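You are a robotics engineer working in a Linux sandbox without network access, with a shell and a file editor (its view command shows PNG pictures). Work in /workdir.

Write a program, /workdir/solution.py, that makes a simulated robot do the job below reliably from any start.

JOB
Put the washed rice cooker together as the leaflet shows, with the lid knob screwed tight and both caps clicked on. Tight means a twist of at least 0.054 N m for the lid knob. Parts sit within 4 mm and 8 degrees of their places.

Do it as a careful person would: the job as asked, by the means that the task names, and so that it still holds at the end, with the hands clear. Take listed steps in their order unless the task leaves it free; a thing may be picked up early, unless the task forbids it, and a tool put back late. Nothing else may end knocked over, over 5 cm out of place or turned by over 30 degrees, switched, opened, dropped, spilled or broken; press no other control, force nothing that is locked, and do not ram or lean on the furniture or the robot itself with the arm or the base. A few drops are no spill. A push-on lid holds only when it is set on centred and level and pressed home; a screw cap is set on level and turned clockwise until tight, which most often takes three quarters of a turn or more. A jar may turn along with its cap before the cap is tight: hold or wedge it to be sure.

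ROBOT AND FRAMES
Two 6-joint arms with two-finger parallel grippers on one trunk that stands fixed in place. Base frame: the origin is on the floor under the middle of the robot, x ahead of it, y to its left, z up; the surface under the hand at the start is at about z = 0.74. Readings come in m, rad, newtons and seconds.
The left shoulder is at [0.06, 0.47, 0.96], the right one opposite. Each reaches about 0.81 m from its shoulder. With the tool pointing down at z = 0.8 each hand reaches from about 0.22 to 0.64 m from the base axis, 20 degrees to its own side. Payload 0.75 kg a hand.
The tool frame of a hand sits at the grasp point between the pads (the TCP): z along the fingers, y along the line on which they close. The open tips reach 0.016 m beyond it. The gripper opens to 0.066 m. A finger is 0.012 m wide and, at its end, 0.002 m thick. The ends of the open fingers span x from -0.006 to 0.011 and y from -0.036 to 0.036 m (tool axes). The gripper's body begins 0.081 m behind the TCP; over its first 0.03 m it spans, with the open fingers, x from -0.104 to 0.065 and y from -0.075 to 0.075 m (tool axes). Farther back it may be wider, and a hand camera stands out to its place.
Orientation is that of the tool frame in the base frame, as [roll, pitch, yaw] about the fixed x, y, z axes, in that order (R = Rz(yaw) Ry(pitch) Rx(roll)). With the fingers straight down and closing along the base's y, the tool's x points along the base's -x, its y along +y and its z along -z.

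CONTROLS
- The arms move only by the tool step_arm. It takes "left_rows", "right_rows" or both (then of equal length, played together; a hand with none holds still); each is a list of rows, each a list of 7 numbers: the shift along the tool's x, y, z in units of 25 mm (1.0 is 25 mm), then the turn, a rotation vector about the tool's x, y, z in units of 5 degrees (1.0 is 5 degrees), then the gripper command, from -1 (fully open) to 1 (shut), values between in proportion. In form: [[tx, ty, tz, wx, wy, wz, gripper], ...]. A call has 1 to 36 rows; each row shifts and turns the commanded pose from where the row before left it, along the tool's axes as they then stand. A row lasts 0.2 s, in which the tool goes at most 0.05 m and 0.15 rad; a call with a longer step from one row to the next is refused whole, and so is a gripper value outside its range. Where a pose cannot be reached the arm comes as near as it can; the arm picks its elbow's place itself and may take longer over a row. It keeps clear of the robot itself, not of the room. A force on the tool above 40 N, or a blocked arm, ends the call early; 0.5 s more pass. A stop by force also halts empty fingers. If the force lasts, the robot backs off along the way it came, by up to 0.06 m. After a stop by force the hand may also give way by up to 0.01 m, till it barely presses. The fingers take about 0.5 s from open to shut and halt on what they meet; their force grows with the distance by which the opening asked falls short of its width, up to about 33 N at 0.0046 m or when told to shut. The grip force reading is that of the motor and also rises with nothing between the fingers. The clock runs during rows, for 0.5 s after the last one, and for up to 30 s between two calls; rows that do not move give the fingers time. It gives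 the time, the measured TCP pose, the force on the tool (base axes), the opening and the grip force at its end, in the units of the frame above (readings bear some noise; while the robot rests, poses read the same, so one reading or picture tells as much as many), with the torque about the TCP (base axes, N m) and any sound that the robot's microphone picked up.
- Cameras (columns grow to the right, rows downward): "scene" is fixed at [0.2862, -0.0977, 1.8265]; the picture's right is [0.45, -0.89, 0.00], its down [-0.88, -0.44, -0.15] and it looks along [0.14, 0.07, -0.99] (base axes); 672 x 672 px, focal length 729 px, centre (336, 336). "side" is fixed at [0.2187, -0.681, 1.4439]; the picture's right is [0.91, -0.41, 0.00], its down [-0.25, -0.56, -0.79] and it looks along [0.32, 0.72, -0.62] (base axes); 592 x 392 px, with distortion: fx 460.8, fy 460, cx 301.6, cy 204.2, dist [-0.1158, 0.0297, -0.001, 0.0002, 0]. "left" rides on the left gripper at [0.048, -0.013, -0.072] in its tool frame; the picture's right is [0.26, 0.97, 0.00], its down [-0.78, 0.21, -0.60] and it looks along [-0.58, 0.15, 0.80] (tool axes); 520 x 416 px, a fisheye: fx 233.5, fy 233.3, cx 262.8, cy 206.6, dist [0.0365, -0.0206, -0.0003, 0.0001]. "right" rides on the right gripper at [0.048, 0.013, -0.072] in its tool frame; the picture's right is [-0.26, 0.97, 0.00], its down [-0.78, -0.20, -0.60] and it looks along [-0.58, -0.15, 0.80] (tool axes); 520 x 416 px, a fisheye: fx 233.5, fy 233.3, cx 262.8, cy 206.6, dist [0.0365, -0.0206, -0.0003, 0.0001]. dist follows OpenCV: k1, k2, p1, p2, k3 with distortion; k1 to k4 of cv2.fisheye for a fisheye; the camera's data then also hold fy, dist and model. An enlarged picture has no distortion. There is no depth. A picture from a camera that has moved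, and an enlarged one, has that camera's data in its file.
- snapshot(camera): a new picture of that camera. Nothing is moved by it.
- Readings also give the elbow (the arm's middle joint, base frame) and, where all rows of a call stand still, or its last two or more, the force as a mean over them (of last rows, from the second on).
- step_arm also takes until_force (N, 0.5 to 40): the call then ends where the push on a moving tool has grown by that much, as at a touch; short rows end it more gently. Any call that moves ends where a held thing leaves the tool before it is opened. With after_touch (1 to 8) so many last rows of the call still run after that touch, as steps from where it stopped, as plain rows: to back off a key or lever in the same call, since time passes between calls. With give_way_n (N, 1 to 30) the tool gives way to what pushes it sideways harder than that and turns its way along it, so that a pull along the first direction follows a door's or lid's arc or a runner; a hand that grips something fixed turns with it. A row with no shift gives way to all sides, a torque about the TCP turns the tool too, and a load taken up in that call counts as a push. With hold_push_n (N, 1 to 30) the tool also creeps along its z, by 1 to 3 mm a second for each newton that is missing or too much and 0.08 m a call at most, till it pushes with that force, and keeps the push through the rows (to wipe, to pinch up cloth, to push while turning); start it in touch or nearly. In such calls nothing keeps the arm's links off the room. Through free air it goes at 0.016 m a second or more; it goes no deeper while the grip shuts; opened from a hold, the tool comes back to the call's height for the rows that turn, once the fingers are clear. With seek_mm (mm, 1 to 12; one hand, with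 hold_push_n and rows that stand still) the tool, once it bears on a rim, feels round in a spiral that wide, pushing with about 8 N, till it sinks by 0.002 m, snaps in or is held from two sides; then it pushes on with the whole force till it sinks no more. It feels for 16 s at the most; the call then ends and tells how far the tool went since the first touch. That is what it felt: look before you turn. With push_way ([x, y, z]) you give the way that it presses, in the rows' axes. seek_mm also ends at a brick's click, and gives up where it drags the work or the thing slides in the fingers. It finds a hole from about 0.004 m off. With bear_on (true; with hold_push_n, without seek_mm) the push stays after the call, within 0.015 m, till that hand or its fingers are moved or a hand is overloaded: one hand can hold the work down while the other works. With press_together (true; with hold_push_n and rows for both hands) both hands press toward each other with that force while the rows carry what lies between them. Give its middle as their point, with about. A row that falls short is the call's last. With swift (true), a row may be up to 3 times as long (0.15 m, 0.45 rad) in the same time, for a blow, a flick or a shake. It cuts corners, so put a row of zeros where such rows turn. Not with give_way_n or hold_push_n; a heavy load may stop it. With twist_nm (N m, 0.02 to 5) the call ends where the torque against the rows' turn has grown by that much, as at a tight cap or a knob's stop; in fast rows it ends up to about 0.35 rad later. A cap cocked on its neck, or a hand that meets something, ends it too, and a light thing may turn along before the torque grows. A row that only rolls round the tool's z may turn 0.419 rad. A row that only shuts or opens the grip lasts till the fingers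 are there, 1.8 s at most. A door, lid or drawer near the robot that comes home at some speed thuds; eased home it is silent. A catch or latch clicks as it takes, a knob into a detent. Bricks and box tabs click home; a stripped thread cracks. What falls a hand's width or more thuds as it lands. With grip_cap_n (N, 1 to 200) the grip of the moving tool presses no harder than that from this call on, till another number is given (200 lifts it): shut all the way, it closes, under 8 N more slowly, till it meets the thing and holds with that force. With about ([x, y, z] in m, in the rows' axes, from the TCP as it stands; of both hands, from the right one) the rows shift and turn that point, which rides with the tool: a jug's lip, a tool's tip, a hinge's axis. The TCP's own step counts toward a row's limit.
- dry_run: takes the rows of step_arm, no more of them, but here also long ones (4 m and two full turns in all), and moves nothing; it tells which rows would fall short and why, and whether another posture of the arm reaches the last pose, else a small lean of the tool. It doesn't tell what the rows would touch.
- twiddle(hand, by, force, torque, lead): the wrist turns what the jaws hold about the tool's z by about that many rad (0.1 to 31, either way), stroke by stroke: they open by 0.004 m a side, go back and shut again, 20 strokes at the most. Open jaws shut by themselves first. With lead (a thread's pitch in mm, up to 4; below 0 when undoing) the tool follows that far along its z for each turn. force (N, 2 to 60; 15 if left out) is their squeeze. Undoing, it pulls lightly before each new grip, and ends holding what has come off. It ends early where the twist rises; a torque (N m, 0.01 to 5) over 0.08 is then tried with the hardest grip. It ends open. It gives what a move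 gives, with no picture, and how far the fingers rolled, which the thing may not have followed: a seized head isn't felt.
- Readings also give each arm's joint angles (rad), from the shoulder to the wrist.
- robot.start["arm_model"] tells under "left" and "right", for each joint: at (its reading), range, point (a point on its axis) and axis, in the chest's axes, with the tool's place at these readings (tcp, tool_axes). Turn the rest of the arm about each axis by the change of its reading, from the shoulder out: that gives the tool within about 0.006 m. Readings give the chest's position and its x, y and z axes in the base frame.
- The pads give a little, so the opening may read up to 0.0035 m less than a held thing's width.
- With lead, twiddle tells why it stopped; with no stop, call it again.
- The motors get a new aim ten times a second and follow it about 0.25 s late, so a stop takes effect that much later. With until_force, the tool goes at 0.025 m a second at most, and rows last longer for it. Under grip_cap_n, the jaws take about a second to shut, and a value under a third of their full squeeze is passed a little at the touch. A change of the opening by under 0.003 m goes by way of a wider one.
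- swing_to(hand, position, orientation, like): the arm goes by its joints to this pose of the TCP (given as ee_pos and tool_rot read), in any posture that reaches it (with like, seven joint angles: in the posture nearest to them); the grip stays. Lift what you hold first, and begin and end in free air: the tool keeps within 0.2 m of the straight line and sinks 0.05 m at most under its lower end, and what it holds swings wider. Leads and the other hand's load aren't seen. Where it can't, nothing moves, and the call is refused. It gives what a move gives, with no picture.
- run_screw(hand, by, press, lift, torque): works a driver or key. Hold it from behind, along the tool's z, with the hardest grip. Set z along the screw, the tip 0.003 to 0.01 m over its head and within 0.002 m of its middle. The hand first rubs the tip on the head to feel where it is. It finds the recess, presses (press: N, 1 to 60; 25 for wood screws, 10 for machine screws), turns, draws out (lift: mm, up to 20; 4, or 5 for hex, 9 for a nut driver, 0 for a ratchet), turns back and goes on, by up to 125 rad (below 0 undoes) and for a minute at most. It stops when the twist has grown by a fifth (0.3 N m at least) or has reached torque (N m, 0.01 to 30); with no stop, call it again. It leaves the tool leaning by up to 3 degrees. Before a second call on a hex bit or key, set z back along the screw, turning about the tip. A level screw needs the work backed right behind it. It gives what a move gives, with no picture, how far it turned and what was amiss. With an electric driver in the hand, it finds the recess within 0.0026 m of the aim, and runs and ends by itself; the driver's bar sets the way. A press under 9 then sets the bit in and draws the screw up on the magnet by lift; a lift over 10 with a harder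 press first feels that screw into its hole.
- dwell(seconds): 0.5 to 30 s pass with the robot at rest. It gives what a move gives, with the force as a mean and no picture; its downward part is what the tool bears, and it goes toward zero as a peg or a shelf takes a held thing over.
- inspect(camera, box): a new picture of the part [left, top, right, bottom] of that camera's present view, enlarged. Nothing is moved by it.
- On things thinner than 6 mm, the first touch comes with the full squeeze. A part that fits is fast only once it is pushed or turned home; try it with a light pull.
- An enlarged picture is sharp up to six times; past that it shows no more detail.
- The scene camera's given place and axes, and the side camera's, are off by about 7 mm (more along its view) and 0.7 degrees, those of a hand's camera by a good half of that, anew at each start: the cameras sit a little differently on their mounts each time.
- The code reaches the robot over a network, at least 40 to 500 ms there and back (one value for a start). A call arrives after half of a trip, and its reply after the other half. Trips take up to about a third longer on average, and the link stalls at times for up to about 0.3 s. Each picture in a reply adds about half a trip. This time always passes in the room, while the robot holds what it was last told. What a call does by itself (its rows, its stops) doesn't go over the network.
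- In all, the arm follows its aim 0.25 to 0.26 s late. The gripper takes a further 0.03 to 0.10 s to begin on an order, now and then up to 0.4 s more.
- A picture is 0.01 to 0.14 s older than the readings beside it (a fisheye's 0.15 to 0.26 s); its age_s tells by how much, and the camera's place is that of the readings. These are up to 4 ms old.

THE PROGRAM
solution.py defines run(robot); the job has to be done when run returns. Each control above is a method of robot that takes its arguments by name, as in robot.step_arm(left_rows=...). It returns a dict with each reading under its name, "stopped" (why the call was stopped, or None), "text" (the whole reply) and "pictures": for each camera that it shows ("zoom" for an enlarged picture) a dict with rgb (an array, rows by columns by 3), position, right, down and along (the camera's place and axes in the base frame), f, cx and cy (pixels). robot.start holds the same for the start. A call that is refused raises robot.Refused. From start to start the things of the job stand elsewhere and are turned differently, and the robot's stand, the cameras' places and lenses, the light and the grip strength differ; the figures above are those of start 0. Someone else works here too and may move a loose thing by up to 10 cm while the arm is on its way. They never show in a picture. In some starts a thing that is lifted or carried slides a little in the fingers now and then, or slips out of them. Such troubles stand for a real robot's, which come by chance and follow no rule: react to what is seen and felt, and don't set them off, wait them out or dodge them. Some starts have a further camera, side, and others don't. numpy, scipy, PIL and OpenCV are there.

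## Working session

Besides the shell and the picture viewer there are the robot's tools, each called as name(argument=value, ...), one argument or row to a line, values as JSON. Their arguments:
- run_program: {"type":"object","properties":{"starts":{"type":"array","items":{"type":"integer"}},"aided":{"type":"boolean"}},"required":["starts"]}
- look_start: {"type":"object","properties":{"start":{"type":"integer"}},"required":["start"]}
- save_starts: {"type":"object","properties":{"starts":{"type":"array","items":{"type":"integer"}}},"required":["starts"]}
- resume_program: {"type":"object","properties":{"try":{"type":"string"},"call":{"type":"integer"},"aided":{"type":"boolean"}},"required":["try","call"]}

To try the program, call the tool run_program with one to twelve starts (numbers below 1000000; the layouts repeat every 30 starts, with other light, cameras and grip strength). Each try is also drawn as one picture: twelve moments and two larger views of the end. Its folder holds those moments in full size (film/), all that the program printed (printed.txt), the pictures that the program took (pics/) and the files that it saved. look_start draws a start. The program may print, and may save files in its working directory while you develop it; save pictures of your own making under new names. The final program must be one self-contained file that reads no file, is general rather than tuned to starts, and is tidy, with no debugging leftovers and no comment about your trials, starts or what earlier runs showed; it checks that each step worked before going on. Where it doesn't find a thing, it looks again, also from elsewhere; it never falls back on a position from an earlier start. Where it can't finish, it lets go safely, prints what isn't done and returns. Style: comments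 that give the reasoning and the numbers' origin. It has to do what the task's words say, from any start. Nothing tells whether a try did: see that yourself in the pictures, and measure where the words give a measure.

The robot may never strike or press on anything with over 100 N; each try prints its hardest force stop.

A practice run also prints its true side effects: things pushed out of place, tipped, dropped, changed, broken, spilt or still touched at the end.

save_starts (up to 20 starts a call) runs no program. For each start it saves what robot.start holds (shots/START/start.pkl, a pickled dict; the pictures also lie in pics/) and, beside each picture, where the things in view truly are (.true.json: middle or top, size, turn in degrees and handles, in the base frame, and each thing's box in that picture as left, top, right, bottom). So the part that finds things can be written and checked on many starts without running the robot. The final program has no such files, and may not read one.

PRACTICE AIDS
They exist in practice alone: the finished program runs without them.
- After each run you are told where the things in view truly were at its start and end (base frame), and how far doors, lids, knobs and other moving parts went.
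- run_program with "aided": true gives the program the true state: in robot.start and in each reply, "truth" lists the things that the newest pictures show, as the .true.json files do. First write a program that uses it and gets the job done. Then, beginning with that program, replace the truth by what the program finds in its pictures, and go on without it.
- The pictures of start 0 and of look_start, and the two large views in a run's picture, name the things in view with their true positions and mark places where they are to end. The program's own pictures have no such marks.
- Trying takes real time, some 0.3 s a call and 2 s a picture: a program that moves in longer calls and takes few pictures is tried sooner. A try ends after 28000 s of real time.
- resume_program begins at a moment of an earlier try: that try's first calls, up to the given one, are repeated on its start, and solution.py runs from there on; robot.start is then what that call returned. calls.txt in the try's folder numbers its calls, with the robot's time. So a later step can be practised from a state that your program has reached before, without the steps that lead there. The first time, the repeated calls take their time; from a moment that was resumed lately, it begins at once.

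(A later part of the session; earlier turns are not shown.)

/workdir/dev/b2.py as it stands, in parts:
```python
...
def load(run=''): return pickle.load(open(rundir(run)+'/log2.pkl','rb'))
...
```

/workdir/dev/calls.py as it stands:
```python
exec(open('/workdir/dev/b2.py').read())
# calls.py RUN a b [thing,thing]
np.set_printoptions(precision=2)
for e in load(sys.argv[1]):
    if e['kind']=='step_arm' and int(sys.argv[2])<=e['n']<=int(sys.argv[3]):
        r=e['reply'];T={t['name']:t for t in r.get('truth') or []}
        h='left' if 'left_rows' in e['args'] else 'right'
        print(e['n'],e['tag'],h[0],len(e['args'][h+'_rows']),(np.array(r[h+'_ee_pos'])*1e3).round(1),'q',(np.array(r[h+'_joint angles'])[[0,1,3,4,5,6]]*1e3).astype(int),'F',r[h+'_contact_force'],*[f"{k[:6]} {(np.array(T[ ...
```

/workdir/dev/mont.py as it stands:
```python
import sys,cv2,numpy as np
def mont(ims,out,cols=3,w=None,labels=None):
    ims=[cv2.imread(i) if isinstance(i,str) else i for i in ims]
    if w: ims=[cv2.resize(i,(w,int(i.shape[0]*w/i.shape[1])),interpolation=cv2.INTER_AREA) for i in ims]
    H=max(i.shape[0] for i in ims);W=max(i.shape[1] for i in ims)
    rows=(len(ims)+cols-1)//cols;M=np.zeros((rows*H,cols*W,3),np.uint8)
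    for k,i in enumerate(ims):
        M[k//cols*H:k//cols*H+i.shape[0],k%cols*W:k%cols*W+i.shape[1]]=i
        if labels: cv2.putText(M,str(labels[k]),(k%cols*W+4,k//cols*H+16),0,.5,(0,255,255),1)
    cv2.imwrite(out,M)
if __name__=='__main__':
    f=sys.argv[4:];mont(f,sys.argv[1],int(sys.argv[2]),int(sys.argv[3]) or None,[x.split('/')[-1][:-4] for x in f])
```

```bash
cd /workdir && cat src/50_things.py src/70_plan.py; cat dev/n.sh dev/b2.py
```

```text
# ---------------------------------------------------------------- the things
# The world's origin is the middle of the cooker's foot, with x from its switch to its back and z up.
# All sizes (mm) were measured in the cameras' pictures. A part's own axes are those of the world when it is in place.

def cooker_shape():
    shape = Shape().lathe([(0, 0), (72, 0), (80.2, 20), (80.2, 99.1, 0), (78.9, 105, 0), (66.8, 105, 0), (63.9, 102, 0),
                           (63.9, 49.5), (59.7, 49.5, 0), (0, 49.5)], count=128)
    shape.block(cuboid(-110, -70, -30.3, 30.3, 17.7, 42.2), 2)  # the switch's panel
    shape.block(cuboid(-97.5, -95.3, -7.2, 7.2, 42.2, 52), 0.3, spacing=1)  # the switch's blade
    shape.block(cuboid(-24, 24, 84.8, 117, 46.5, 65.5), 0.4, hollow=cuboid(-21.1, 21.1, 87.8, 114, 50, 65.5))  # tray
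    shape.block(cuboid(-14, 14, -95, -76, 41, 50), 0.8)  # the tongue's foot
    tongue = [(-7.9, 50), (7.9, 50), (7.9, 74.1), (5.15, 78.2), (-5.15, 78.2), (-7.9, 74.1)]
    return shape.block([[(x, y, z) for x, z in tongue] for y in (-89.6, -86)], 0.3, spacing=1)


def with_board(shape):
    return shape.block(cuboid(-230, 100, -310, 310, -10, 0), 1, spacing=6)


def switch_cap_shape():
    return Shape().block(cuboid(-7.5, 7.5, -13, 13, 0, 14.6), 0.7, cuboid(-1.75, 1.75, -7.8, 7.8, 0, 10), spacing=0.8)


def cup_shape():
    return Shape().block(cuboid(-20, 20, -12, 12, 0, 38), 0.4, cuboid(-17, 17, -9, 9, 4, 38), spacing=1.2)


def pot_shape():
    return Shape().lathe([(0, 0), (60.3, 0, 1), (60.3, 75), (66, 75, 0), (66, 78, 0), (58.2, 78, 0), (58.2, 3), (0, 3)],
                         count=96)


def basket_shape():
    return Shape().lathe([(0, 0), (56.1, 0, 0), (56.1, 23.7), (66, 23.7, 0), (66, 27, 0), (53.4, 27, 0), (53.4, 4), (8, 4),
                          (8, 36, 1.5), (0, 36)], count=96)


def lid_shape():
    shape = Shape().lathe([(0, 0), (51.5, 0), (51.5, 6), (67, 6, 0), (67, 10, 0), (53.9, 10, 0), (32, 20), (12.2, 24.5),
                           (12.2, 27, 0.5), (0, 27)], count=96)
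    shape.lathe([(2.55, 26), (2.55, 38, 0.8), (0, 38)], count=16)  # the stud
    return shape.lathe([(10, 14), (10, 23, 0.5), (5.6, 23), (5.6, 32, 0.3), (3, 32, 0), (3, 27)], at=(37.5, 0), count=32)


def vent_shape():
    """The lid's vent alone, from the height at which its cap sits."""
    return Shape().lathe([(10, -9), (10, 0, 0.5), (5.6, 0), (5.6, 9, 0.3), (3, 9, 0), (3, 4)], count=32)


def knob_shape():
    return Shape().lathe([(3.3, 14), (3.3, 0, 0), (16, 0, 0.5), (16, 22, 3.3), (0, 22)], count=64)


def vent_cap_shape():
    return Shape().lathe([(6, 10), (6, 0, 0), (9.5, 0, 0.5), (9.5, 14, 1), (0, 14)], count=48)


def holder_shape():
    shape = Shape().block(cuboid(-28, 28, -10, 10, 0, 42), 0.4, cuboid(-25, 25, -7, 7, 4, 42), spacing=1.2)
    return shape.block(cuboid(-11.6, 11.6, 10, 18, 0, 30), 0.4, cuboid(-8.6, 8.6, 10.01, 15, 0, 30), spacing=1.2)


def paddle_shape(stood=False):
    blade = [(-23, 0), (23, 0), (23, 44), (8.5, 70), (-8.5, 70), (-23, 44)]
    handle = [(-8.5, 70), (8.5, 70), (10.3, 141), (6.3, 145), (-6.3, 145), (-10.3, 141)]
    shape = stand_shape() if stood else Shape()
    for outline in (blade, handle):
        shape.block([[(x, y, z + 2 * stood) for x, z in outline] for y in (-4.5, 4.5)], 1.5)
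    return shape


def stand_shape():
    return Shape().block(cuboid(-30.3, 30.3, -11.3, 11.3, 0, 32), 0.4, cuboid(-24.5, 24.5, -5.8, 5.8, 2, 32))


# ---------------------------------------------------------------- parts and the ways to take them

class Part(Thing):
    """A loose part: where it belongs, how far it slides in there, and the ways to take it.

    `order` is its symmetry about z (24 for a round part). A hold is (point, closing axis, width, cost) in the
    part's axes and mm; the hand may come to it from any side around the closing axis. `rests` are the quarter
    turns that lay it on its other sides, and `proud` is how far above its place it is let go.
    """

    def __init__(self, name, shape, base, home, depth, order, holds, rests=(), proud=0.0):
        super().__init__(name, shape)
        self.base, self.home, self.order = base, shift(np.array(home) * MM), order
        self.depth, self.proud = (depth - proud) * MM, proud * MM
        self.lies_flat = False  # on the board or the table, which fixes its height and tilt
        self.rests = [np.eye(3)] + [turn(axis * 90 * DEG) for axis in rests]
        self.likes = frame(turns(Z, np.arange(order) * 2 * np.pi / order))  # the turns under which it looks the same
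        grasps, widths, costs = [], [], []
        for point, axis, width, cost in holds:
            for way, angle in itertools.product((1, -1), np.arange(-180, 180, 7.5) * DEG):
                along = turns(axis, angle) @ unit(axis * axis[2] - Z)
                axes = np.column_stack([np.cross(way * axis, along), way * axis, along])
                grasp = frame(axes, np.array(point) * MM - axes @ PAD)
                free = [clearance(grasp[None], hand_balls(opening), [self.at(np.eye(4))])[0]
                        for opening in (width * MM, min(width * MM + 0.012, OPEN))]
                if free[0] > -1.6 * MM and free[1] > 0.5 * MM and (rests or abs(angle) < 92 * DEG):
                    grasps.append(grasp), widths.append(width * MM), costs.append(cost)
        self.grasps = self.likes @ np.array(grasps)[:, None]  # row i holds grasp i at each of those turns
        self.widths, self.costs = np.array(widths), np.array(costs, float)

    def resting(self, rotation, place):
        """The pose in which it lies, so turned, with its middle over that place."""
        centre = rotation @ self.middle
        return frame(rotation, place - [centre[0], centre[1], (self.shape.skin @ rotation[2]).min()])

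    def offset(self, pose, goal):
        """The step (see nudged) from a goal to the pose, or to the nearest one that looks the same."""
        step = min((gap(goal, like) for like in pose @ self.likes), key=lambda s: norm(s[3:]))
        return step * [1, 1, 1, 1, 1, self.order <= 2]

    def shun(self, row):
        """Makes a grasp that has failed, and those much like it, dearer."""
        unlike = norm((self.grasps[:, 0] - self.grasps[row, 0])[:, :3].reshape(-1, 12))
        self.costs += 2 * np.exp(-(unlike / 0.3) ** 2)


def around(count):
    return turns(Z, np.arange(count) * np.pi / count) @ Y


def make_parts():
    """In the leaflet's order. The pot is held across its wall and flange, and the lid by its stud."""
    return [
        Part('switch cap', switch_cap_shape(), 'cooker', (-96.4, 0, 42.2), 10, 2,
             [((0, 0, 10.5), Y, 26, 0), ((0, 0, 10.5), X, 15, 0), ((-3, 0, 9.5), Y, 26, 1), ((3, 0, 9.5), Y, 26, 1),
              ((0, -7, 10.5), X, 15, 1), ((0, 7, 10.5), X, 15, 1)], (X, Y, 2 * X), proud=2),
        Part('drip cup', cup_shape(), 'cooker', (0, 100.9, 50), 16, 2,
             [((0, 0, 29), X, 40, 0), ((0, 0, 29), Y, 24, 0), ((-11, 0, 30), Y, 24, 0.5), ((11, 0, 30), Y, 24, 0.5),
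              ((0, 10.5, 32), Y, 3, 2), ((-8, 10.5, 32), Y, 3, 2.5), ((8, 10.5, 32), Y, 3, 2.5)], (X, Y, 2 * X)),
        Part('inner pot', pot_shape(), 'cooker', (0, 0, 45), 60, 24, [((0, 61.3, 70), turn(-12 * DEG * X) @ Y, 7, 0)]),
        Part('steam basket', basket_shape(), 'inner pot', (0, 0, 99.3), 24, 24, [((0, 0, 28), Y, 16.2, 0)]),
        Part('lid', lid_shape(), 'steam basket', (0, 0, 120.3), 6, 1, [((0, 0, 35.6), axis, 5, 0) for axis in around(12)]),
        Part('lid knob', knob_shape(), 'lid', (0, 0, 147.3), 11, 24, [((0, 0, 14), Y, 32, 0)], (Y, 2 * Y), proud=3),
        Part('vent cap', vent_cap_shape(), 'lid', (37.5, 0, 143.3), 9, 24, [((0, 0, 11.5), Y, 19, 0)], (Y, 2 * Y), proud=2),
        Part('paddle holder', holder_shape(), 'cooker', (0, -100.3, 50), 29, 1,
             [((0, -1, 32), X, 56, 0.5), ((0, 0, 37), Y, 20, 0.5), ((-19, 0, 33), Y, 20, 0.5), ((19, 0, 33), Y, 20, 0.5),
              ((0, -8.5, 36), Y, 3, 2), ((-15, -8.5, 36), Y, 3, 2.5), ((15, -8.5, 36), Y, 3, 2.5)], (X, -X, Y, -Y, 2 * X)),
        # The holder droops outward. A paddle that stands near its outer wall leans least.
        Part('paddle', paddle_shape(), 'paddle holder', (0, -101.3, 54), 39, 2,
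             [((0, 0, 92), Y, 9, 0), ((0, 0, 92), X, 18, 0.5), ((0, 0, 125), Y, 9, 1.5), ((0, 0, 125), X, 20, 2),
              ((0, -4, 92), X, 18, 2), ((0, 4, 92), X, 18, 2)], (X,)),
    ]


# ---------------------------------------------------------------- planning

# How much wider than a part the fingers open: to take it, where there is room and at the least, and to let it go.
WIDE_GAP, TIGHT_GAP, DROP_GAP = 0.016, 0.007, 0.004
VENT_LIMIT = 4.5  # a dearer move than this is too cramped for the tight fit of the vent cap
MOVE_COST = 6.0  # of laying a part down on the way, against the costs of awkward grasps (about 1 each)


def way_out(tool):
    """The steepest way, per metre of height, on which the fingers pass what lies between them."""
    way = Z - tool[..., 2, 1:2] * tool[..., :3, 1]
    return way / np.maximum(way[..., 2:], 0.4)


def backed(tool, height):
    return shift(way_out(tool) * height) @ tool


class Choices:
    """What each grasp of a part at one pose costs one arm; infinite where it is out of reach or would hit something."""

    def __init__(self, arm, part, pose, taking, rise):
        self.arm, self.part, self.pose, self.taking, self.rise = arm, part, pose, taking, rise
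        self.tools = pose @ part.grasps
        self.cost = np.full(self.tools.shape[:2], np.inf)
        lean = np.pi - tilt(self.tools)
        able = (lean < 95 * DEG) & (abs(self.tools[..., 2, 1]) < 0.8)
        joints = arm.solve(self.tools[able])
        room = np.minimum(arm.room(joints), arm.room(arm.solve(shift(Z * rise) @ self.tools[able])))
        cost = ((lean[able] / (45 * DEG)) ** 2 + (np.maximum(0.4 - room, 0) / 0.25) ** 2 +
                (joints[:, 3] / 1.8) ** 2 + (joints[:, 5] / 2.6) ** 4)
        self.cost[able] = np.where(room > 0, cost, np.inf)
        self.cost += part.costs[:, None] / 2
        self.checked = np.isinf(self.cost)

    def check(self, row, things):
        """Adds what tight room costs for one row of grasps."""
        todo = ~self.checked[row]
        opening = min(self.part.widths[row] + (TIGHT_GAP if self.taking else DROP_GAP), OPEN)
        poses = np.concatenate([backed(self.tools[row, todo], height) for height in (0, 0.012, self.rise)])
        free = clearance(poses, hand_balls(opening), things, 0.01).reshape(3, -1).min(0)
        self.cost[row, todo] += np.where(free > 0.8 * MM, (np.maximum(6 * MM - free, 0) / (4 * MM)) ** 2, np.inf)
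        self.checked[row] = True


class Move:
    """One arm takes a part with one grasp and sets it down."""

    def __init__(self, take, put, row):
        self.arm, self.width, self.row = take.arm, take.part.widths[row], row
        self.cost = take.cost[row].min() + put.cost[row].min()
        self.grasp = take.part.grasps[row, take.cost[row].argmin()]
        self.pick, self.drop = take.tools[row, take.cost[row].argmin()], put.tools[row, put.cost[row].argmin()]
        self.goal = self.drop @ inverse(self.grasp)


def station(arms, part, pose, rise):
    return [[Choices(arm, part, pose, taking, rise) for taking in (True, False)] for arm in arms]


def cheapest(stations, things, most=3):
    """The cheapest chain of moves from the first station to the last, by way of any others.

    A station is a list of (taking, putting) choices, one pair for each arm. Room is checked only for the
    grasps that the cheapest chain would use, until that chain has none left unchecked.
    """
    costs = np.array([[[c.cost.min(1) for c in pair] for pair in pairs] for pairs in stations])
    while True:
        take, put = (costs[:, :, k].reshape(len(stations), -1) for k in (0, 1))
        reached, steps, best = np.r_[0, np.full(len(stations) - 1, np.inf)], [], (np.inf, 0)
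        for count in range(1, most + 1):
            held = reached[:, None] + take
            laid = held.min(0) + put
            steps.append((held.argmin(0), laid.argmin(1)))
            reached = laid.min(1) + MOVE_COST
            best = min(best, (reached[-1], count))
            reached[-1] = np.inf
        if np.isinf(best[0]):
            return []
        chain, end = [], len(stations) - 1
        for sources, grasps in steps[best[1] - 1::-1]:
            chain.insert(0, (sources[grasps[end]], end, *divmod(grasps[end], costs.shape[-1])))
            end = chain[0][0]
        fresh = [(stop, arm, k, row) for *ends, arm, row in chain for k, stop in enumerate(ends)
                 if not stations[stop][arm][k].checked[row].all()]
        if not fresh:
            return [Move(stations[a][arm][0], stations[b][arm][1], row) for a, b, arm, row in chain]
        for stop, arm, k, row in fresh:
            stations[stop][arm][k].check(row, things)
            costs[stop, arm, k, row] = stations[stop][arm][k].cost[row].min()


def free_spots(part, things, count=5):
    """Places on the board, well apart, with the most room around them and near the middle between the arms."""
    grid = np.array([(x, y, 0) for x in np.arange(-0.21, 0.08, 0.005) for y in np.arange(-0.29, 0.29, 0.01)])
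    reach = norm(part.shape.skin[:, :2] - part.middle[:2]).max()
    standing = [t for t in things if t.name not in ('board', 'table')]
    column = np.array([(0, 0, z, 0) for z in (0.004, 0.02, 0.04)])
    free = clearance(shift(grid), column, standing, 0.15) - reach
    on_board = np.minimum(grid[:, 0] + 0.23, 0.1 - grid[:, 0]).clip(None, 0.31 - abs(grid[:, 1])) > 0.018 + 0.25 * reach
    worth = np.where(on_board & (free > 7 * MM), np.minimum(free, 0.05) - 0.12 * norm(grid[:, :2] - [-0.17, 0]), -np.inf)
    spots = []
    while len(spots) < count and np.isfinite(worth.max()):
        spots.append(grid[worth.argmax()])
        worth[norm(grid - spots[-1]) < 0.07] = -np.inf
    return spots


def plan(arms, part, things, goal):
    """The moves that bring a part to its goal, directly or by laying it on the board to turn it or hand it over."""
    first, last = station(arms, part, part.pose, 0.04), station(arms, part, goal, part.depth + 0.01)
    moves = cheapest([first, last], things, most=1)
    if moves and moves[0].cost < MOVE_COST + 2:
        return moves
    yaws = turns(Z, np.arange(24 // part.order) * 15 * DEG)
    rests = part.rests if tilt(part.pose) > 60 * DEG else part.rests[:1]
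    stops = [station(arms, part, part.resting(yaw @ rest, spot), 0.03) for spot in free_spots(part, things)
             for rest in rests if rest[2, 2] > -0.9
             for yaw in (yaws if rest[2, 2] > 0.9 else turns(Z, np.arange(12) * 30 * DEG))]
    if part.name == 'lid':  # it sits on the basket at any turn
        stops += [station(arms, part, goal @ frame(yaw), part.depth + 0.01) for yaw in yaws[1:]]
    return cheapest([first] + stops + [last], things)
#!/bin/bash
# n.sh RUN a b [width] [keep sink]
f=$(ls -d /workdir/runs/$1* | tail -1)/notes.txt
if [ -z "$5" ]; then grep -v '   sink' $f; else cat $f; fi | awk -F'[][ ]' -v a=$2 -v b=$3 '$2>=a && $2<=b' | grep -v SAVED | sed -e 's/ \+/ /g;s/ [0-9]*s\]/]/' | cut -c1-${4:-150}
import glob,pickle,sys,json,time
sys.path.insert(0,'/workdir/dev')
for f in sorted(glob.glob('/workdir/src/*.py')): exec(compile(open(f).read(),f,'exec'))
from mont import mont
note=print
np.set_printoptions(precision=1,suppress=True,linewidth=170)
def rundir(run): return (glob.glob(f'/workdir/runs/{run}') or sorted(glob.glob(f'/workdir/runs/{run}*')))[-1] if run else sorted(glob.glob('/workdir/runs/*'))[-1]
def load(run=''): return pickle.load(open(rundir(run)+'/log2.pkl','rb'))
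def toview(e):
    v=View.__new__(View);v.__dict__.update(e['lens']);v.pose=v.pose.copy();v.rgb=e['rgb'];v.screens=[];v.blurred={}
    v.tone=np.log(cv2.GaussianBlur(v.rgb.astype(np.float32),(0,0),.8)+14)
    if 'tool' in e: v.screens=[(finger_screen(e['width']),e['tool'])]
    v.e=e;return v
def views(run='',tag=None): return {e['n']:toview(e) for e in load(run) if e['kind']=='view' and (tag is None or e['tag'] in tag.split(','))}
def draw(v,items=(),up=1,gain=1.0):
    im=cv2.resize(np.clip(v.rgb[:,:,::-1]*float(gain),0,255).astype(np.uint8),None,fx=up,fy=up,interpolation=cv2.INTER_CUBIC)
    for k,(s,T) in enumerate(items):
        for p in v.edges(s,T)[2]:
            cv2.circle(im,tuple(int(x) for x in ((p+.5)*up-.5)*16),16,[(0,255,255),(255,0,255),(0,255,0)][k%3],-1,cv2.LINE_AA,4)
    for k,P in enumerate(getattr(v,'e',{}).get('marks',[]) if not items else []):
        for p in P: cv2.circle(im,tuple(int(x) for x in ((p+.5)*up-.5)*16),16,[(0,255,255),(255,0,255),(0,255,0)][k%3],-1,cv2.LINE_AA,4)
    return im
def plane(v,T,o,a,b,ra,rb,k=4,gain=2.,grid=10):
    A,B=np.meshgrid(np.arange(ra[0]*k,ra[1]*k)/k,np.arange(rb[1]*k,rb[0]*k,-1)/k)
    P=carry(T,(np.array(o)+A[...,None]*a+B[...,None]*b)*MM)
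    im=np.clip(sample(v.rgb,v.pixels(P))[:,:,::-1]*float(gain),0,255).astype(np.uint8).copy()
    for x in range(ra[0],ra[1],grid): im[::6,(x-ra[0])*k]=(0,255,255);cv2.putText(im,str(x),((x-ra[0])*k,10),0,.33,(0,0,255))
    for x in range(rb[1],rb[0],-grid): im[(rb[1]-x)*k,::6]=(0,255,255);cv2.putText(im,str(x),(0,(rb[1]-x)*k+4),0,.33,(0,0,255))
    return im
class Fake:
    def __init__(s,start): s.start=start
def cell(run='',name='cal.pkl',start=None):
    d=rundir(run);c=Cell(Fake(pickle.load(open((start or d)+'/start.pkl','rb'))))
    for o,x in zip([c]+c.arms,pickle.load(open(d+'/'+name,'rb'))): o.__dict__.update(x)
    return c
def job(run,name):
    d=pickle.load(open(rundir(run)+'/'+name+'.pkl','rb'));c=Job(Fake(d['start']))
    for o,x in zip([c]+c.arms,d['objs']): o.__dict__.update(x)
    c.scene_lens.pose=c.scene_fix@c.scene_given
    c.things['stand']=Thing('stand',stand_shape());c.things['trunk']=Thing('trunk', Shape().block(cuboid(-200, 195, -700, 700, 500, 820), spacing=0))
    for k,p in d['things'].items():
        if k in c.things: c.things[k].pose=p
    for p in c.parts: p.lies_flat=d.get('flat',{}).get(p.name,True)
    return c
```

```bash
cd /workdir && sed -n 1,20p src/40_arm.py | head -75; sed -n 20,75p src/40_arm.py
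```

```text
# ---------------------------------------------------------------- arms

# Link lengths from robot.start["arm_model"]: the upper arm is 0.3 m long with a 0.06 m kink.
UPPER_ARM, KINK, FOREARM, HAND = np.hypot(0.3, 0.06), np.arctan2(0.06, 0.3), 0.3, 0.1997
REAL_JOINTS = [0, 1, 3, 4, 5, 6]  # the third of the seven readings is a dummy
# Friction gives each joint a play: half of the way that its aim must go back before it follows (rad, measured).
# The shoulder also hangs below its aim, by so much for each metre that the elbow, the wrist and the tool
# reach out, and its play grows by a share of that.
PLAY = np.array([2.1, 4.5, 6.0, 3.2, 4.0, 3.4]) * 1e-3
SAG_PER_M, PLAY_PER_SAG = (0.015, 0.0184, 0.0173), 0.72
SHOULDER, ELBOW = np.eye(6)[1:3]
PLAY_SHARE = np.array([0.8, 1, 0.25, 0.25, 0.25, 0.25])  # of the play that a small step makes up for; more overshoots
SHOULDER_STIFFNESS = 230  # N m/rad, from the force readings while pressing
# How far the true arm may be from the read one: joint zeros, sag (shoulder, elbow, wrist), base, tool.
ARM_DOUBT = np.r_[0.03, 0.02, 0.02, 0.07, 0.03, 0.03, 0.02, 0.01, 0.01, [0.015] * 3, [0.006] * 3, [0.002] * 3, [0.007] * 3]
OPEN = 0.066
PAD = np.array([2.5, 0, 10]) * MM  # the middle of the pads' front part, in the tool's axes



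def finger_edges(width):
    """The sharp edges of both fingers that the hand's camera sees, measured in its pictures."""
    shape = Shape()
    lines = [((-2.4, 0, 16), (-22.1, 5.5, -40), 24), ((-2.4, 0, 16), (7.3, 0, 16), 6),
             ((7.3, 1.9, 16), (14.6, 17.8, -20), 18)]
    for side in (-1, 1):
        for start, end, count in lines:
            start, end = (np.array([start, end]) * MM + Y * width / 2) * [1, side, 1]
            shape.add_edge(np.linspace(start, end, count + 2)[1:-1], unit(end - start), X, X, 0)
    return shape


def finger_screen(width):
    """A little more than what the fingers hide from the hand's camera."""
    tip = [(-3.4, -0.7, 17), (8.3, -0.7, 17), (8.3, 3, 17), (-3.4, 3, 17),
           (-23, 4.7, -40), (-24, 27, -40), (20, 29.5, -40), (22, 4.7, -40)]
    root = [(-17, 3, -22), (19, 3, -22), (19, 21, -22), (31, 5, -38), (31, 29, -38), (32, 6, -52), (32, 30, -52),
            (-29, 5, -52), (-29, 30, -52), (-20, 7, -85), (20, 7, -85), (-20, 30, -85), (20, 30, -85)]
    shape = Shape()
    for side, corners in itertools.product((-1, 1), (tip, root)):
        shape.hull((np.array(corners) + Y * width / MM / 2) * [1, side, 1])
    return shape


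class Trouble(Exception):
    """A step went wrong in a way that calls for letting go and a fresh look."""


class Arm:
    """One arm. Joints are as they are read; `pose` and `solve` go between them and where the fingers truly are."""

    def __init__(self, robot, name):
        self.robot, self.name = robot, name
        self.sign = -1 if name == 'left' else 1
        model = robot.start['arm_model'][name]
        self.shoulder = np.array(robot.start['chest position']) + model['point'][1]
        self.low, self.high = np.array(model['range'])[REAL_JOINTS].T
        self.low[4] = 0.12  # a wrist that stays bent one way never passes its singular pose
        self.low[2] = 0.51  # the straighter the elbow, the more roughly the robot follows a small step
        self.base, self.mount = np.eye(4), np.eye(4)
        self.sightings = []
        self.set_errors(np.zeros(len(ARM_DOUBT)))
        self.lead = np.zeros(6)  # how far each joint's aim is ahead of it
        self.balked = 0.0  # the way down that the hand was lately asked and has not gone; it presses by about 0.7 N a mm
        self.opening, self.heard = OPEN, ''
        self.take_reading(robot.start)
        self.lens = Lens(robot.start['pictures'][name])
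        self.camera = inverse(self.read_pose) @ self.lens.pose

    # -- geometry

    def links(self, joints):
        """The elbow, the wrist and the tool's pose of an arm without errors, in the base frame."""
        q = np.moveaxis(joints, -1, 0)
```

```bash
cd /workdir && grep -n "FIT\|TROUBLE\|=====" runs/039_start98/notes.txt | cut -c1-160; grep -n "FIT\|TROUBLE\|=====" runs/039_start101/notes.txt | cut -c1-160 | tail -16
```

```text
43:[72 131s] ===== switch cap Rw26:37@-4>37@0
45:[83 144s] TROUBLE something is in the way
51:[93 161s] ===== switch cap Rw26:29@-6>30@0
68:[124 200s] ===== switch cap Lw26:43@-2>30@0
76:[143 224s] TROUBLE the switch cap has turned too far in the fingers
83:[164 261s] TROUBLE no way to take the switch cap to its place
90:[174 281s] TROUBLE no way to take the switch cap to its place
97:[184 300s] TROUBLE no way to take the switch cap to its place
104:[194 319s] TROUBLE no way to take the switch cap to its place
111:[204 338s] TROUBLE no way to take the switch cap to its place
112:[207 341s] FIT switch cap False set()
117:[209 345s] ===== drip cup Rw40:7@127>7@45 Lw3:30@-45>30@0
129:[230 371s] ===== drip cup Lw3:29@-44>30@0
146:[260 410s] FIT drip cup True set()
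151:[263 415s] ===== inner pot Lw7:46@-41>46@-26
174:[305 468s] FIT inner pot True set()
179:[308 472s] ===== steam basket Lw16:52@45>52@-44
187:[322 492s] TROUBLE the steam basket has turned too far in the fingers
190:[332 514s] ===== steam basket Lw16:52@45>52@-44
198:[350 537s] TROUBLE the steam basket has turned too far in the fingers
202:[359 555s] ===== steam basket Lw16:52@-104>52@-59
221:[386 584s] FIT steam basket True set()
227:[391 591s] ===== lid Rw5:52@-9>52@63
241:[425 639s] FIT lid True set()
246:[428 643s] ===== lid knob Lw32:52@15>52@-42
450:[888 1641s] TROUBLE the knob would not come tight with the lid in place
589:[1112 2103s] FIT lid knob True {'lid knob'}
675:[1254 2423s] ===== vent cap Lw19:45@-14>45@-41
723:[1335 2593s] FIT vent cap True {'lid knob', 'vent cap'}
728:[1337 2596s] ===== paddle holder Rw56:52@6>52@89
730:[1339 2600s] ===== paddle holder Rw20:7@93>7@75 Rw56:52@-14>52@89
741:[1367 2627s] ===== paddle holder Rw56:52@-15>52@89
759:[1397 2665s] FIT paddle holder True {'lid knob', 'vent cap'}
764:[1400 2668s] ===== paddle Rw9:44@0>45@0
782:[1432 2706s] FIT paddle True {'lid knob', 'vent cap'}
295:[575 914s] ===== vent cap Lw19:30@-59>30@-42
351:[641 1024s] FIT vent cap True {'switch cap', 'lid knob', 'vent cap'}
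356:[643 1027s] ===== paddle holder Rw56:15@94>52@-30 Rw56:30@149>60@90
368:[673 1068s] ===== paddle holder Rw56:30@150>60@90
387:[702 1116s] FIT paddle holder True {'switch cap', 'lid knob', 'vent cap'}
392:[705 1120s] ===== paddle Rw9:37@178>37@1
478:[897 1395s] TROUBLE the paddle would not go in
520:[986 1503s] ===== paddle Rw9:37@177>37@1
602:[1187 1756s] TROUBLE the paddle would not go in
643:[1266 1849s] ===== paddle Rw9:37@-1>37@1
726:[1487 2117s] TROUBLE the paddle would not go in
739:[1509 2150s] ===== paddle Rw9:37@0>37@1
822:[1724 2452s] TROUBLE the paddle would not go in
834:[1745 2481s] ===== paddle Rw18:44@-91>45@91
915:[1964 2772s] TROUBLE the paddle would not go in
946:[2024 2840s] FIT paddle False {'switch cap', 'lid knob', 'vent cap'}
```

```bash
cd /workdir && bash dev/n.sh 039_start98 60 175 170; python3 dev/calls.py 039_start98 72 84 "switch cap,rice cooker" | cut -c1-200
```

```text
[61] search lid knob [-248. 72. 13.2] 0.62
[61] hole lid knob [ 0. 0. -1.] sight 0.99 dark -0.06
[63] search switch cap [ -70. -140. 8.8] 0.78
[63] hole switch cap [-0. 0. -1.] sight 0.97 dark -0.00
[65] hole switch cap [ 1. -0.1 -0. ] sight 0.51 dark 0.04
[67] hole switch cap [-1. 0.1 0. ] sight 0.24 dark 0.02
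[70] search vent cap [-158. 28. 8.4] 0.6
[70] hole vent cap [ 0. 0. -1.] sight 0.99 dark -0.00
[71] cooker 0.58 [-0. 0. -0. -0. -0. 0.]
[72] check switch cap 0.78 [-0. -0. -0. 0.9 0.8 -0.2]
[72] ===== switch cap Rw26:37@-4>37@0
[74] look switch cap 0.59 203 [ 0.2 -0.3 -0.1 -12.7 -12. -14. ]
[83] TROUBLE something is in the way
[87] cooker 0.59 [-0. -0. -0. -0. -0. 0.]
[89] search switch cap [ -70. -142. 8.8] 0.78
[89] hole switch cap [-0. 0. -1.] sight 0.97 dark 0.00
[91] hole switch cap [ 1. -0.1 -0. ] sight 0.53 dark 0.04
[93] hole switch cap [-1. 0.1 0. ] sight 0.37 dark 0.07
[93] ===== switch cap Rw26:29@-6>30@0
[95] look switch cap 0.6 206 [ 0.1 0.1 0.1 -9. -10.1 -7.4]
[101] pick miss [-1.3 0.2 -1.7 -7.5 6.2 0.2]
[102] shut pad [ -70.3 -143.1 11.7] w 25.6 gf 24 F [3. 3. 4.] M [-19. 18. -9.]
[103] lifted pad [ -71.3 -142.8 41.9] w 25.6 gf 25 F [-0.5 -0.5 -3.5] M [ 11. -14. 9.]
[110] held 0.68 145 0.67 148 [ -0.6 -0.5 1.6 29.9 -19.8 12.8]
[110] base cooker 0.37 533 [-0.2 0.4 -0.4 -0.4 -2.1 3.9]
[110] room [0.1 0.1 0.1] free 5.4 elbow 0.57
[114] peck 0 [0. 0.] hover [ -0.2 0.3 -10.8 14.2 -8.4 4.1]
[121] held 0.56 98 0.67 106 [ 0.6 0.5 -1.3 -13.2 -4.9 -5.2]
[122] open pad [-96. -2.4 52.4] w 42.4 gf 0 F [0.3 2.2 3.8] M [-17. 3. -3.]
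[124] look switch cap 0.55 140 [ 11.3 -1.4 0.7 -37.2 -226.3 -18.9]
[124] ===== switch cap Lw26:43@-2>30@0
[127] look switch cap 0.27 206 [ -2.3 -1. 1.1 -12.3 -91.2 -22.5]
[135] pick miss [-0.2 -0.6 -0.6 3.2 -1.1 6.7]
[136] shut pad [-95. -1.8 57.1] w 25.6 gf 24 F [-2.3 4.2 1.1] M [-12. 1. -9.]
[137] lifted pad [-95.8 -1.1 84.8] w 25.4 gf 24 F [ 0. 0.4 -4.1] M [-10. -4. -16.]
[143] held 0.3 138 0.46 142 [ -2.5 0.2 -2.8 18.8 -284.8 21.1]
[143] base cooker 0.43 553 [-0.8 -0. 0.1 1.8 1.2 -0.7]
[143] room [-0.1 -0.1 -0.1] free 2.7 elbow 0.66
[143] TROUBLE the switch cap has turned too far in the fingers
[158] cooker 0.59 [ 3.2 -0. -0. -0. -0. 4.9]
[160] search switch cap [-34. 346. 8.8] 0.28
[161] search switch cap [-214. 346. 8.8] 0.26
[162] search switch cap [-93.2 -0.5 49.5] 0.57
[162] hole switch cap [ 0. 0.1 -1. ] sight 0.98 dark 0.00
[164] hole switch cap [1. 0. 0.] sight 0.52 dark 0.92
[164] TROUBLE no way to take the switch cap to its place
[168] cooker 0.59 [ 3.2 -0. -0. -0. -0. 4.9]
[170] search switch cap [-34. 346. 8.8] 0.29
[171] search switch cap [-214. 346. 8.8] 0.24
[172] search switch cap [-93.2 -0.5 49.5] 0.6
[172] hole switch cap [ 0. 0. -1.] sight 0.98 dark 0.01
[174] hole switch cap [1. 0. 0.] sight 0.53 dark 0.94
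[174] TROUBLE no way to take the switch cap to its place
73 pick r 17 [ 541.9 -138.   808.4] q [ 757  759 1410 -803  670 1478] F [-0.4, -0.6, 1.9] switch [ 545 -136  757] y-95 t0 rice c [601  15 802] y-90 t0 
75 pick r 5 [ 539.1 -138.   782.6] q [ 764  812 1407 -852  656 1546] F [-4.4, -5.5, 2.7] switch [ 545 -136  757] y-95 t0 rice c [601  15 802] y-90 t0 
76 pick r 4 [ 539.1 -136.1  776.2] q [ 766  831 1395 -855  656 1557] F [-5.1, -5.5, 2.6] switch [ 545 -136  757] y-95 t0 rice c [601  15 802] y-90 t0 
77 pick r 3 [ 541.3 -133.   774.7] q [ 771  840 1395 -899  642 1600] F [-2.1, -1.6, 3.7] switch [ 545 -136  757] y-95 t0 rice c [601  15 802] y-90 t0 
78 pick r 3 [ 541.2 -132.4  774.3] q [ 770  840 1395 -894  637 1588] F [0.5, 0.9, 4.9] switch [ 545 -136  757] y-95 t0 rice c [601  15 802] y-90 t0 
79 pick r 3 [ 542.1 -132.2  774.7] q [ 770  838 1398 -909  628 1607] F [3.4, 5.2, 7.7] switch [ 545 -136  757] y-95 t0 rice c [601  15 802] y-90 t0 
80 pick r 3 [ 541.1 -132.5  774.9] q [ 768  831 1408 -906  618 1606] F [4.0, 6.1, 8.9] switch [ 545 -136  757] y-95 t0 rice c [601  15 802] y-90 t0 
81 pick r 3 [ 541.1 -132.8  774.9] q [ 766  831 1410 -906  618 1607] F [2.8, 6.1, 9.2] switch [ 545 -136  757] y-95 t0 rice c [601  15 802] y-90 t0 
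82 pick r 3 [ 540.5 -133.4  774.8] q [ 764  829 1414 -901  614 1600] F [4.6, 7.8, 10.9] switch [ 545 -136  757] y-95 t0 rice c [601  15 802] y-90 t0 
83 pick r 4 [ 537.1 -141.1  776.5] q [ 773  833 1391 -866  698 1597] F [-4.9, -5.6, 2.1] switch [ 544 -139  757] y-97 t0 rice c [601  15 802] y-90 t0 
84 pick r 2 [ 537.1 -140.9  776.5] q [ 773  833 1391 -866  698 1597] F [-4.0, -4.6, 2.5] switch [ 544 -139  757] y-97 t0 rice c [601  15 802] y-90 t0 
```

```bash
cd /workdir && ls runs/039_start98 runs/039_start98/film | head -40; cat dev/calls.py dev/near.py dev/pick.py
```

```text
runs/039_start98:
calls.txt
film
film.png
log2.pkl
notes.txt
pics
printed.txt
s1.pkl
s2.pkl
s3.pkl
s4.pkl
s5.pkl
s6.pkl
s7.pkl
s8.pkl
s9.pkl
solution.py
start.pkl

runs/039_start98/film:
00_0s.png
01_89s.png
02_160s.png
03_277s.png
04_476s.png
05_683s.png
06_935s.png
07_1432s.png
08_1603s.png
09_1873s.png
10_2305s.png
11_2508s.png
exec(open('/workdir/dev/b2.py').read())
# calls.py RUN a b [thing,thing]
np.set_printoptions(precision=2)
for e in load(sys.argv[1]):
    if e['kind']=='step_arm' and int(sys.argv[2])<=e['n']<=int(sys.argv[3]):
        r=e['reply'];T={t['name']:t for t in r.get('truth') or []}
        h='left' if 'left_rows' in e['args'] else 'right'
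        print(e['n'],e['tag'],h[0],len(e['args'][h+'_rows']),(np.array(r[h+'_ee_pos'])*1e3).round(1),'q',(np.array(r[h+'_joint angles'])[[0,1,3,4,5,6]]*1e3).astype(int),'F',r[h+'_contact_force'],*[f"{k[:6]} {(np.array(T[k]['centre'])*1e3).astype(int)} y{T[k]['yaw']:.0f} t{T[k]['tilt']}" for k in (sys.argv[4].split(',') if len(sys.argv)>4 else []) if k in T],'snap'*('snap' in r['text']))
exec(open('/workdir/dev/b2.py').read())
# near.py RUN state n,n : model clearance of the hand at these calls
c=job(sys.argv[1],sys.argv[2]);ns=[int(n) for n in sys.argv[3].split(',')]
for e in load(sys.argv[1]):
    if e['kind']=='step_arm' and e['n'] in ns:
        a=c.arms['right_rows' in e['args']];a.take_reading(e['reply']);T=a.pose();B=hand_balls(a.width);P=carry(T,B[:,:3])
        s=f"{e['n']} pad {carry(T,PAD)*1e3} w{a.width*1e3:.0f} lean {180-tilt(T)/DEG:.0f} Fz {e['reply'][a.name+'_contact_force'][2]}"
        for t in c.obstacles():
            d=t.shape.distance(carry(inverse(t.pose),P))-B[:,3]
            if d.min()<0.006: s+=f" | {t.name} {d.min()*1e3:.1f} at {B[d.argmin(),:3]*1e3}"
        print(s)
exec(open('/workdir/dev/b2.py').read())
# pick.py RUN n,n,n width cols [gain]
V=views(sys.argv[1]);L=[(int(n),V[int(n)]) for n in sys.argv[2].split(',')]
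mont([draw(v,gain=float(sys.argv[5]) if len(sys.argv)>5 else 1.2) for n,v in L],'/workdir/v/a.png',int(sys.argv[4]),int(sys.argv[3]),[f"{n} {v.e['cam']} {v.e['tag']}" for n,v in L])
```

```bash
cd /workdir && python3 dev/pick.py 039_start98 72,74,95,110,121,124,127,143 400 4; python3 - <<'E'
exec(open('/workdir/dev/b2.py').read())
for e in load('039_start98'):
    if e['kind']=='step_arm' and e['n'] in (73,75,76,77,78,96,97,98,99,100,101): print(e['n'],e['reply']['right_width'],np.array(e['reply']['right_ee_pos'])*1e3)
E
bash dev/n.sh 039_start98 108 124 170 1;  python3 dev/calls.py 039_start98 108 124 "switch cap,rice cooker" | cut -c1-200
```

```text
73 0.035 [ 541.9 -138.   808.4]
75 0.035 [ 539.1 -138.   782.6]
76 0.035 [ 539.1 -136.1  776.2]
77 0.035 [ 541.3 -133.   774.7]
78 0.035 [ 541.2 -132.4  774.3]
96 0.033 [ 539.7 -140.1  787.2]
97 0.033 [ 539.7 -139.5  777.2]
98 0.033 [ 540.5 -136.9  773.8]
99 0.033 [ 542.4 -136.1  774.1]
100 0.033 [ 542.7 -137.1  773.7]
101 0.033 [ 542.7 -137.9  773.1]
[110] held 0.68 145 0.67 148 [ -0.6 -0.5 1.6 29.9 -19.8 12.8]
[110] base cooker 0.37 533 [-0.2 0.4 -0.4 -0.4 -2.1 3.9]
[110] room [0.1 0.1 0.1] free 5.4 elbow 0.57
[114] peck 0 [0. 0.] hover [ -0.2 0.3 -10.8 14.2 -8.4 4.1]
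[115] sink [ -0.1 -2.5 -10.7 1.8 -9.7 4.3] balk 3.6 Fz 1.7
[116] sink [ 0.4 -0.9 -5.6 9.9 -7.1 -0.4] balk 0.0 Fz 3.8
[117] sink [ 0.2 -0.7 -4.9 9.2 -5. 1.2] balk 2.8 Fz 5.1
[118] sink [ 0. -0.3 -2.4 9.2 -5. 1.2] balk 1.0 Fz 4.3
[119] sink [ 2.6 -0. 4.7 7.1 -11.8 3.2] balk 0.0 Fz 2.3
[121] held 0.56 98 0.67 106 [ 0.6 0.5 -1.3 -13.2 -4.9 -5.2]
[122] open pad [-96. -2.4 52.4] w 42.4 gf 0 F [0.3 2.2 3.8] M [-17. 3. -3.]
[124] look switch cap 0.55 140 [ 11.3 -1.4 0.7 -37.2 -226.3 -18.9]
[124] ===== switch cap Lw26:43@-2>30@0
108 put r 3 [518.1   5.4 838.9] q [ 927 1107  564 -454 1166 1108] F [3.1, 4.0, 1.7] switch [519   4 823] y-90 t0 rice c [601  15 802] y-90 t0 
111 put r 3 [516.7   6.6 833.2] q [ 920 1107  574 -421 1150 1084] F [3.3, 6.0, 2.1] switch [517   6 817] y-89 t2 rice c [601  15 802] y-90 t0 
112 put r 3 [517.5   4.9 828.5] q [ 915 1107  588 -414 1136 1075] F [4.2, 5.3, 0.4] switch [518   4 813] y-89 t2 rice c [601  15 802] y-90 t0 
113 put r 3 [517.5   4.9 828.4] q [ 915 1107  588 -414 1136 1075] F [-5.3, -7.4, -0.5] switch [518   4 813] y-89 t2 rice c [601  15 802] y-90 t0 
114 put r 3 [517.4   5.  828.6] q [ 915 1108  588 -414 1138 1075] F [-5.0, -6.0, -0.7] switch [518   4 813] y-89 t2 rice c [601  15 802] y-90 t0 
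115 put r 3 [517.3   7.5 828.6] q [ 916 1108  588 -408 1127 1080] F [3.9, 4.0, 1.7] switch [518   7 813] y-89 t2 rice c [601  15 802] y-90 t0 
116 put r 3 [516.7   6.1 823.4] q [ 916 1107  607 -417 1112 1084] F [-0.5, 1.4, 3.8] switch [518   5 808] y-88 t2 rice c [599  15 803] y-90 t2 
117 put r 3 [516.9   5.9 822.7] q [ 916 1107  611 -419 1110 1086] F [5.0, 9.3, 5.1] switch [518   5 807] y-88 t2 rice c [599  15 803] y-90 t3 
118 put r 3 [517.    5.5 820.2] q [ 916 1107  620 -421 1101 1091] F [4.7, 7.7, 4.3] switch [518   5 804] y-88 t2 rice c [597  15 804] y-90 t5 
119 put r 3 [514.6   5.2 813.1] q [ 916 1107  642 -419 1082 1101] F [-3.4, -2.2, 2.3] switch [516   4 797] y-89 t2 rice c [591  15 805] y-90 t11 
122 put r 2 [517.9   2.4 814. ] q [ 911 1103  646 -421 1080 1101] F [0.7, 1.1, 3.5] switch [526   4 809] y-88 t20 rice c [601  15 802] y-90 t0 
123 put r 9 [518.    2.3 859. ] q [ 909 1052  597 -398 1169 1058] F [-0.5, -1.8, -3.1] switch [526   4 809] y-88 t20 rice c [601  15 802] y-90 t0 
```

View /workdir/v/a.png

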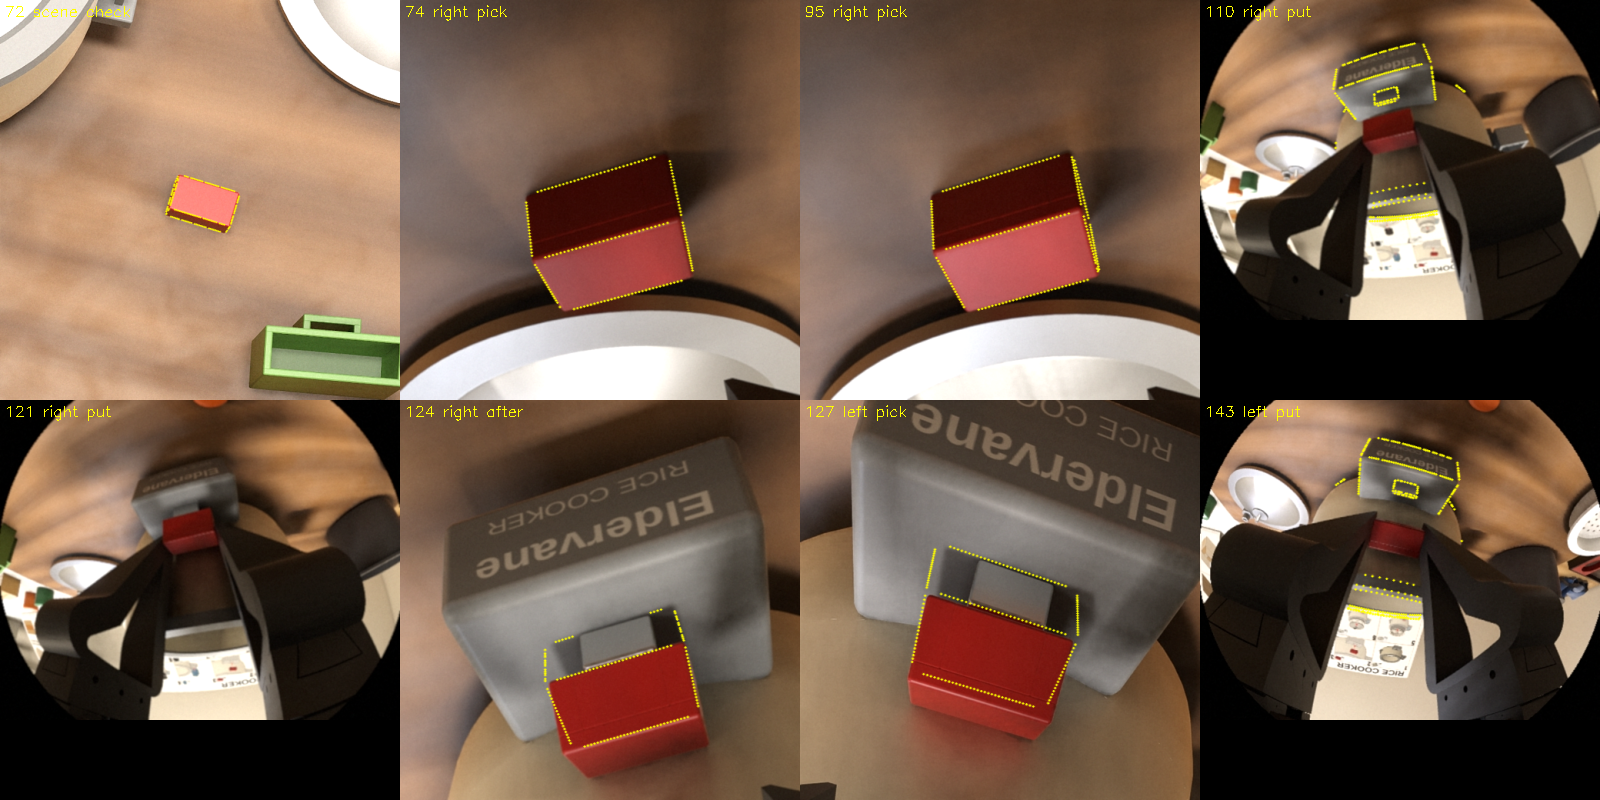

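```bash
cd /workdir && cat > dev/tips.py <<'E'
exec(open('/workdir/dev/b2.py').read())
import os
for d in sorted(glob.glob('/workdir/runs/'+sys.argv[1]+'*')):
    if not os.path.exists(d+'/log2.pkl'): continue
    out=[]
    for e in load(os.path.basename(d)):
        if e['kind']=='step_arm':
            T={t['name']:t for t in e['reply'].get('truth') or []}
            if 'rice cooker' in T and T['rice cooker']['tilt']>=2: out.append(f"{e['n']}{e['tag'][:2]}:{T['rice cooker']['tilt']}")
    print(os.path.basename(d),' '.join(out)[:400],flush=True)
E
ulimit -v 3500000; timeout 500 python3 dev/tips.py '03[6-9]'
```

```text
036_start32 
036_start33 
036_start34 
036_start35 
037_start60 145pr:2 146pr:3 736pu:2 737pu:3 738pu:11 739pu:15 740pu:15 741pu:15 742pu:13 743pu:13 744pu:13 745pu:14 746pu:14 747pu:14 748pu:15 749pu:15 750pu:15 751pu:13 752pu:13 753pu:12 754pu:12 755pu:13 756pu:13 757pu:13 758pu:13 759pu:13 760pu:15 761pu:15 762pu:15 763pu:14
037_start62 109pr:2 110pr:4 544sc:3 545sc:3 546sc:3 591sc:2 592sc:5 593sc:4 766sc:4 767sc:4 825sc:4 826sc:4 854sc:4 855sc:4 923sc:3 924sc:3 996sc:4 997sc:3 1083sc:4 1084sc:3
037_start64 112pr:5
037_start66 114pr:2
038_start2 
038_start3 
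039_start101 
039_start103 
039_start91 112pr:3
039_start92 
039_start93 117pu:3 118pu:3 119pu:5 120pu:5 121pu:6 122pu:6 123pu:6 124pu:2 143pu:3 144pu:4 145pu:4 146pu:4 147pu:2 154pu:2 155pu:3 156pu:3 197pu:3 198pu:4 199pu:4 200pu:3 246pu:2 247pu:2 248pu:3 249pu:2 376pr:3
039_start97 97pu:2 111pr:3
039_start98 116pu:2 117pu:3 118pu:5 119pu:11
039_start99 
```

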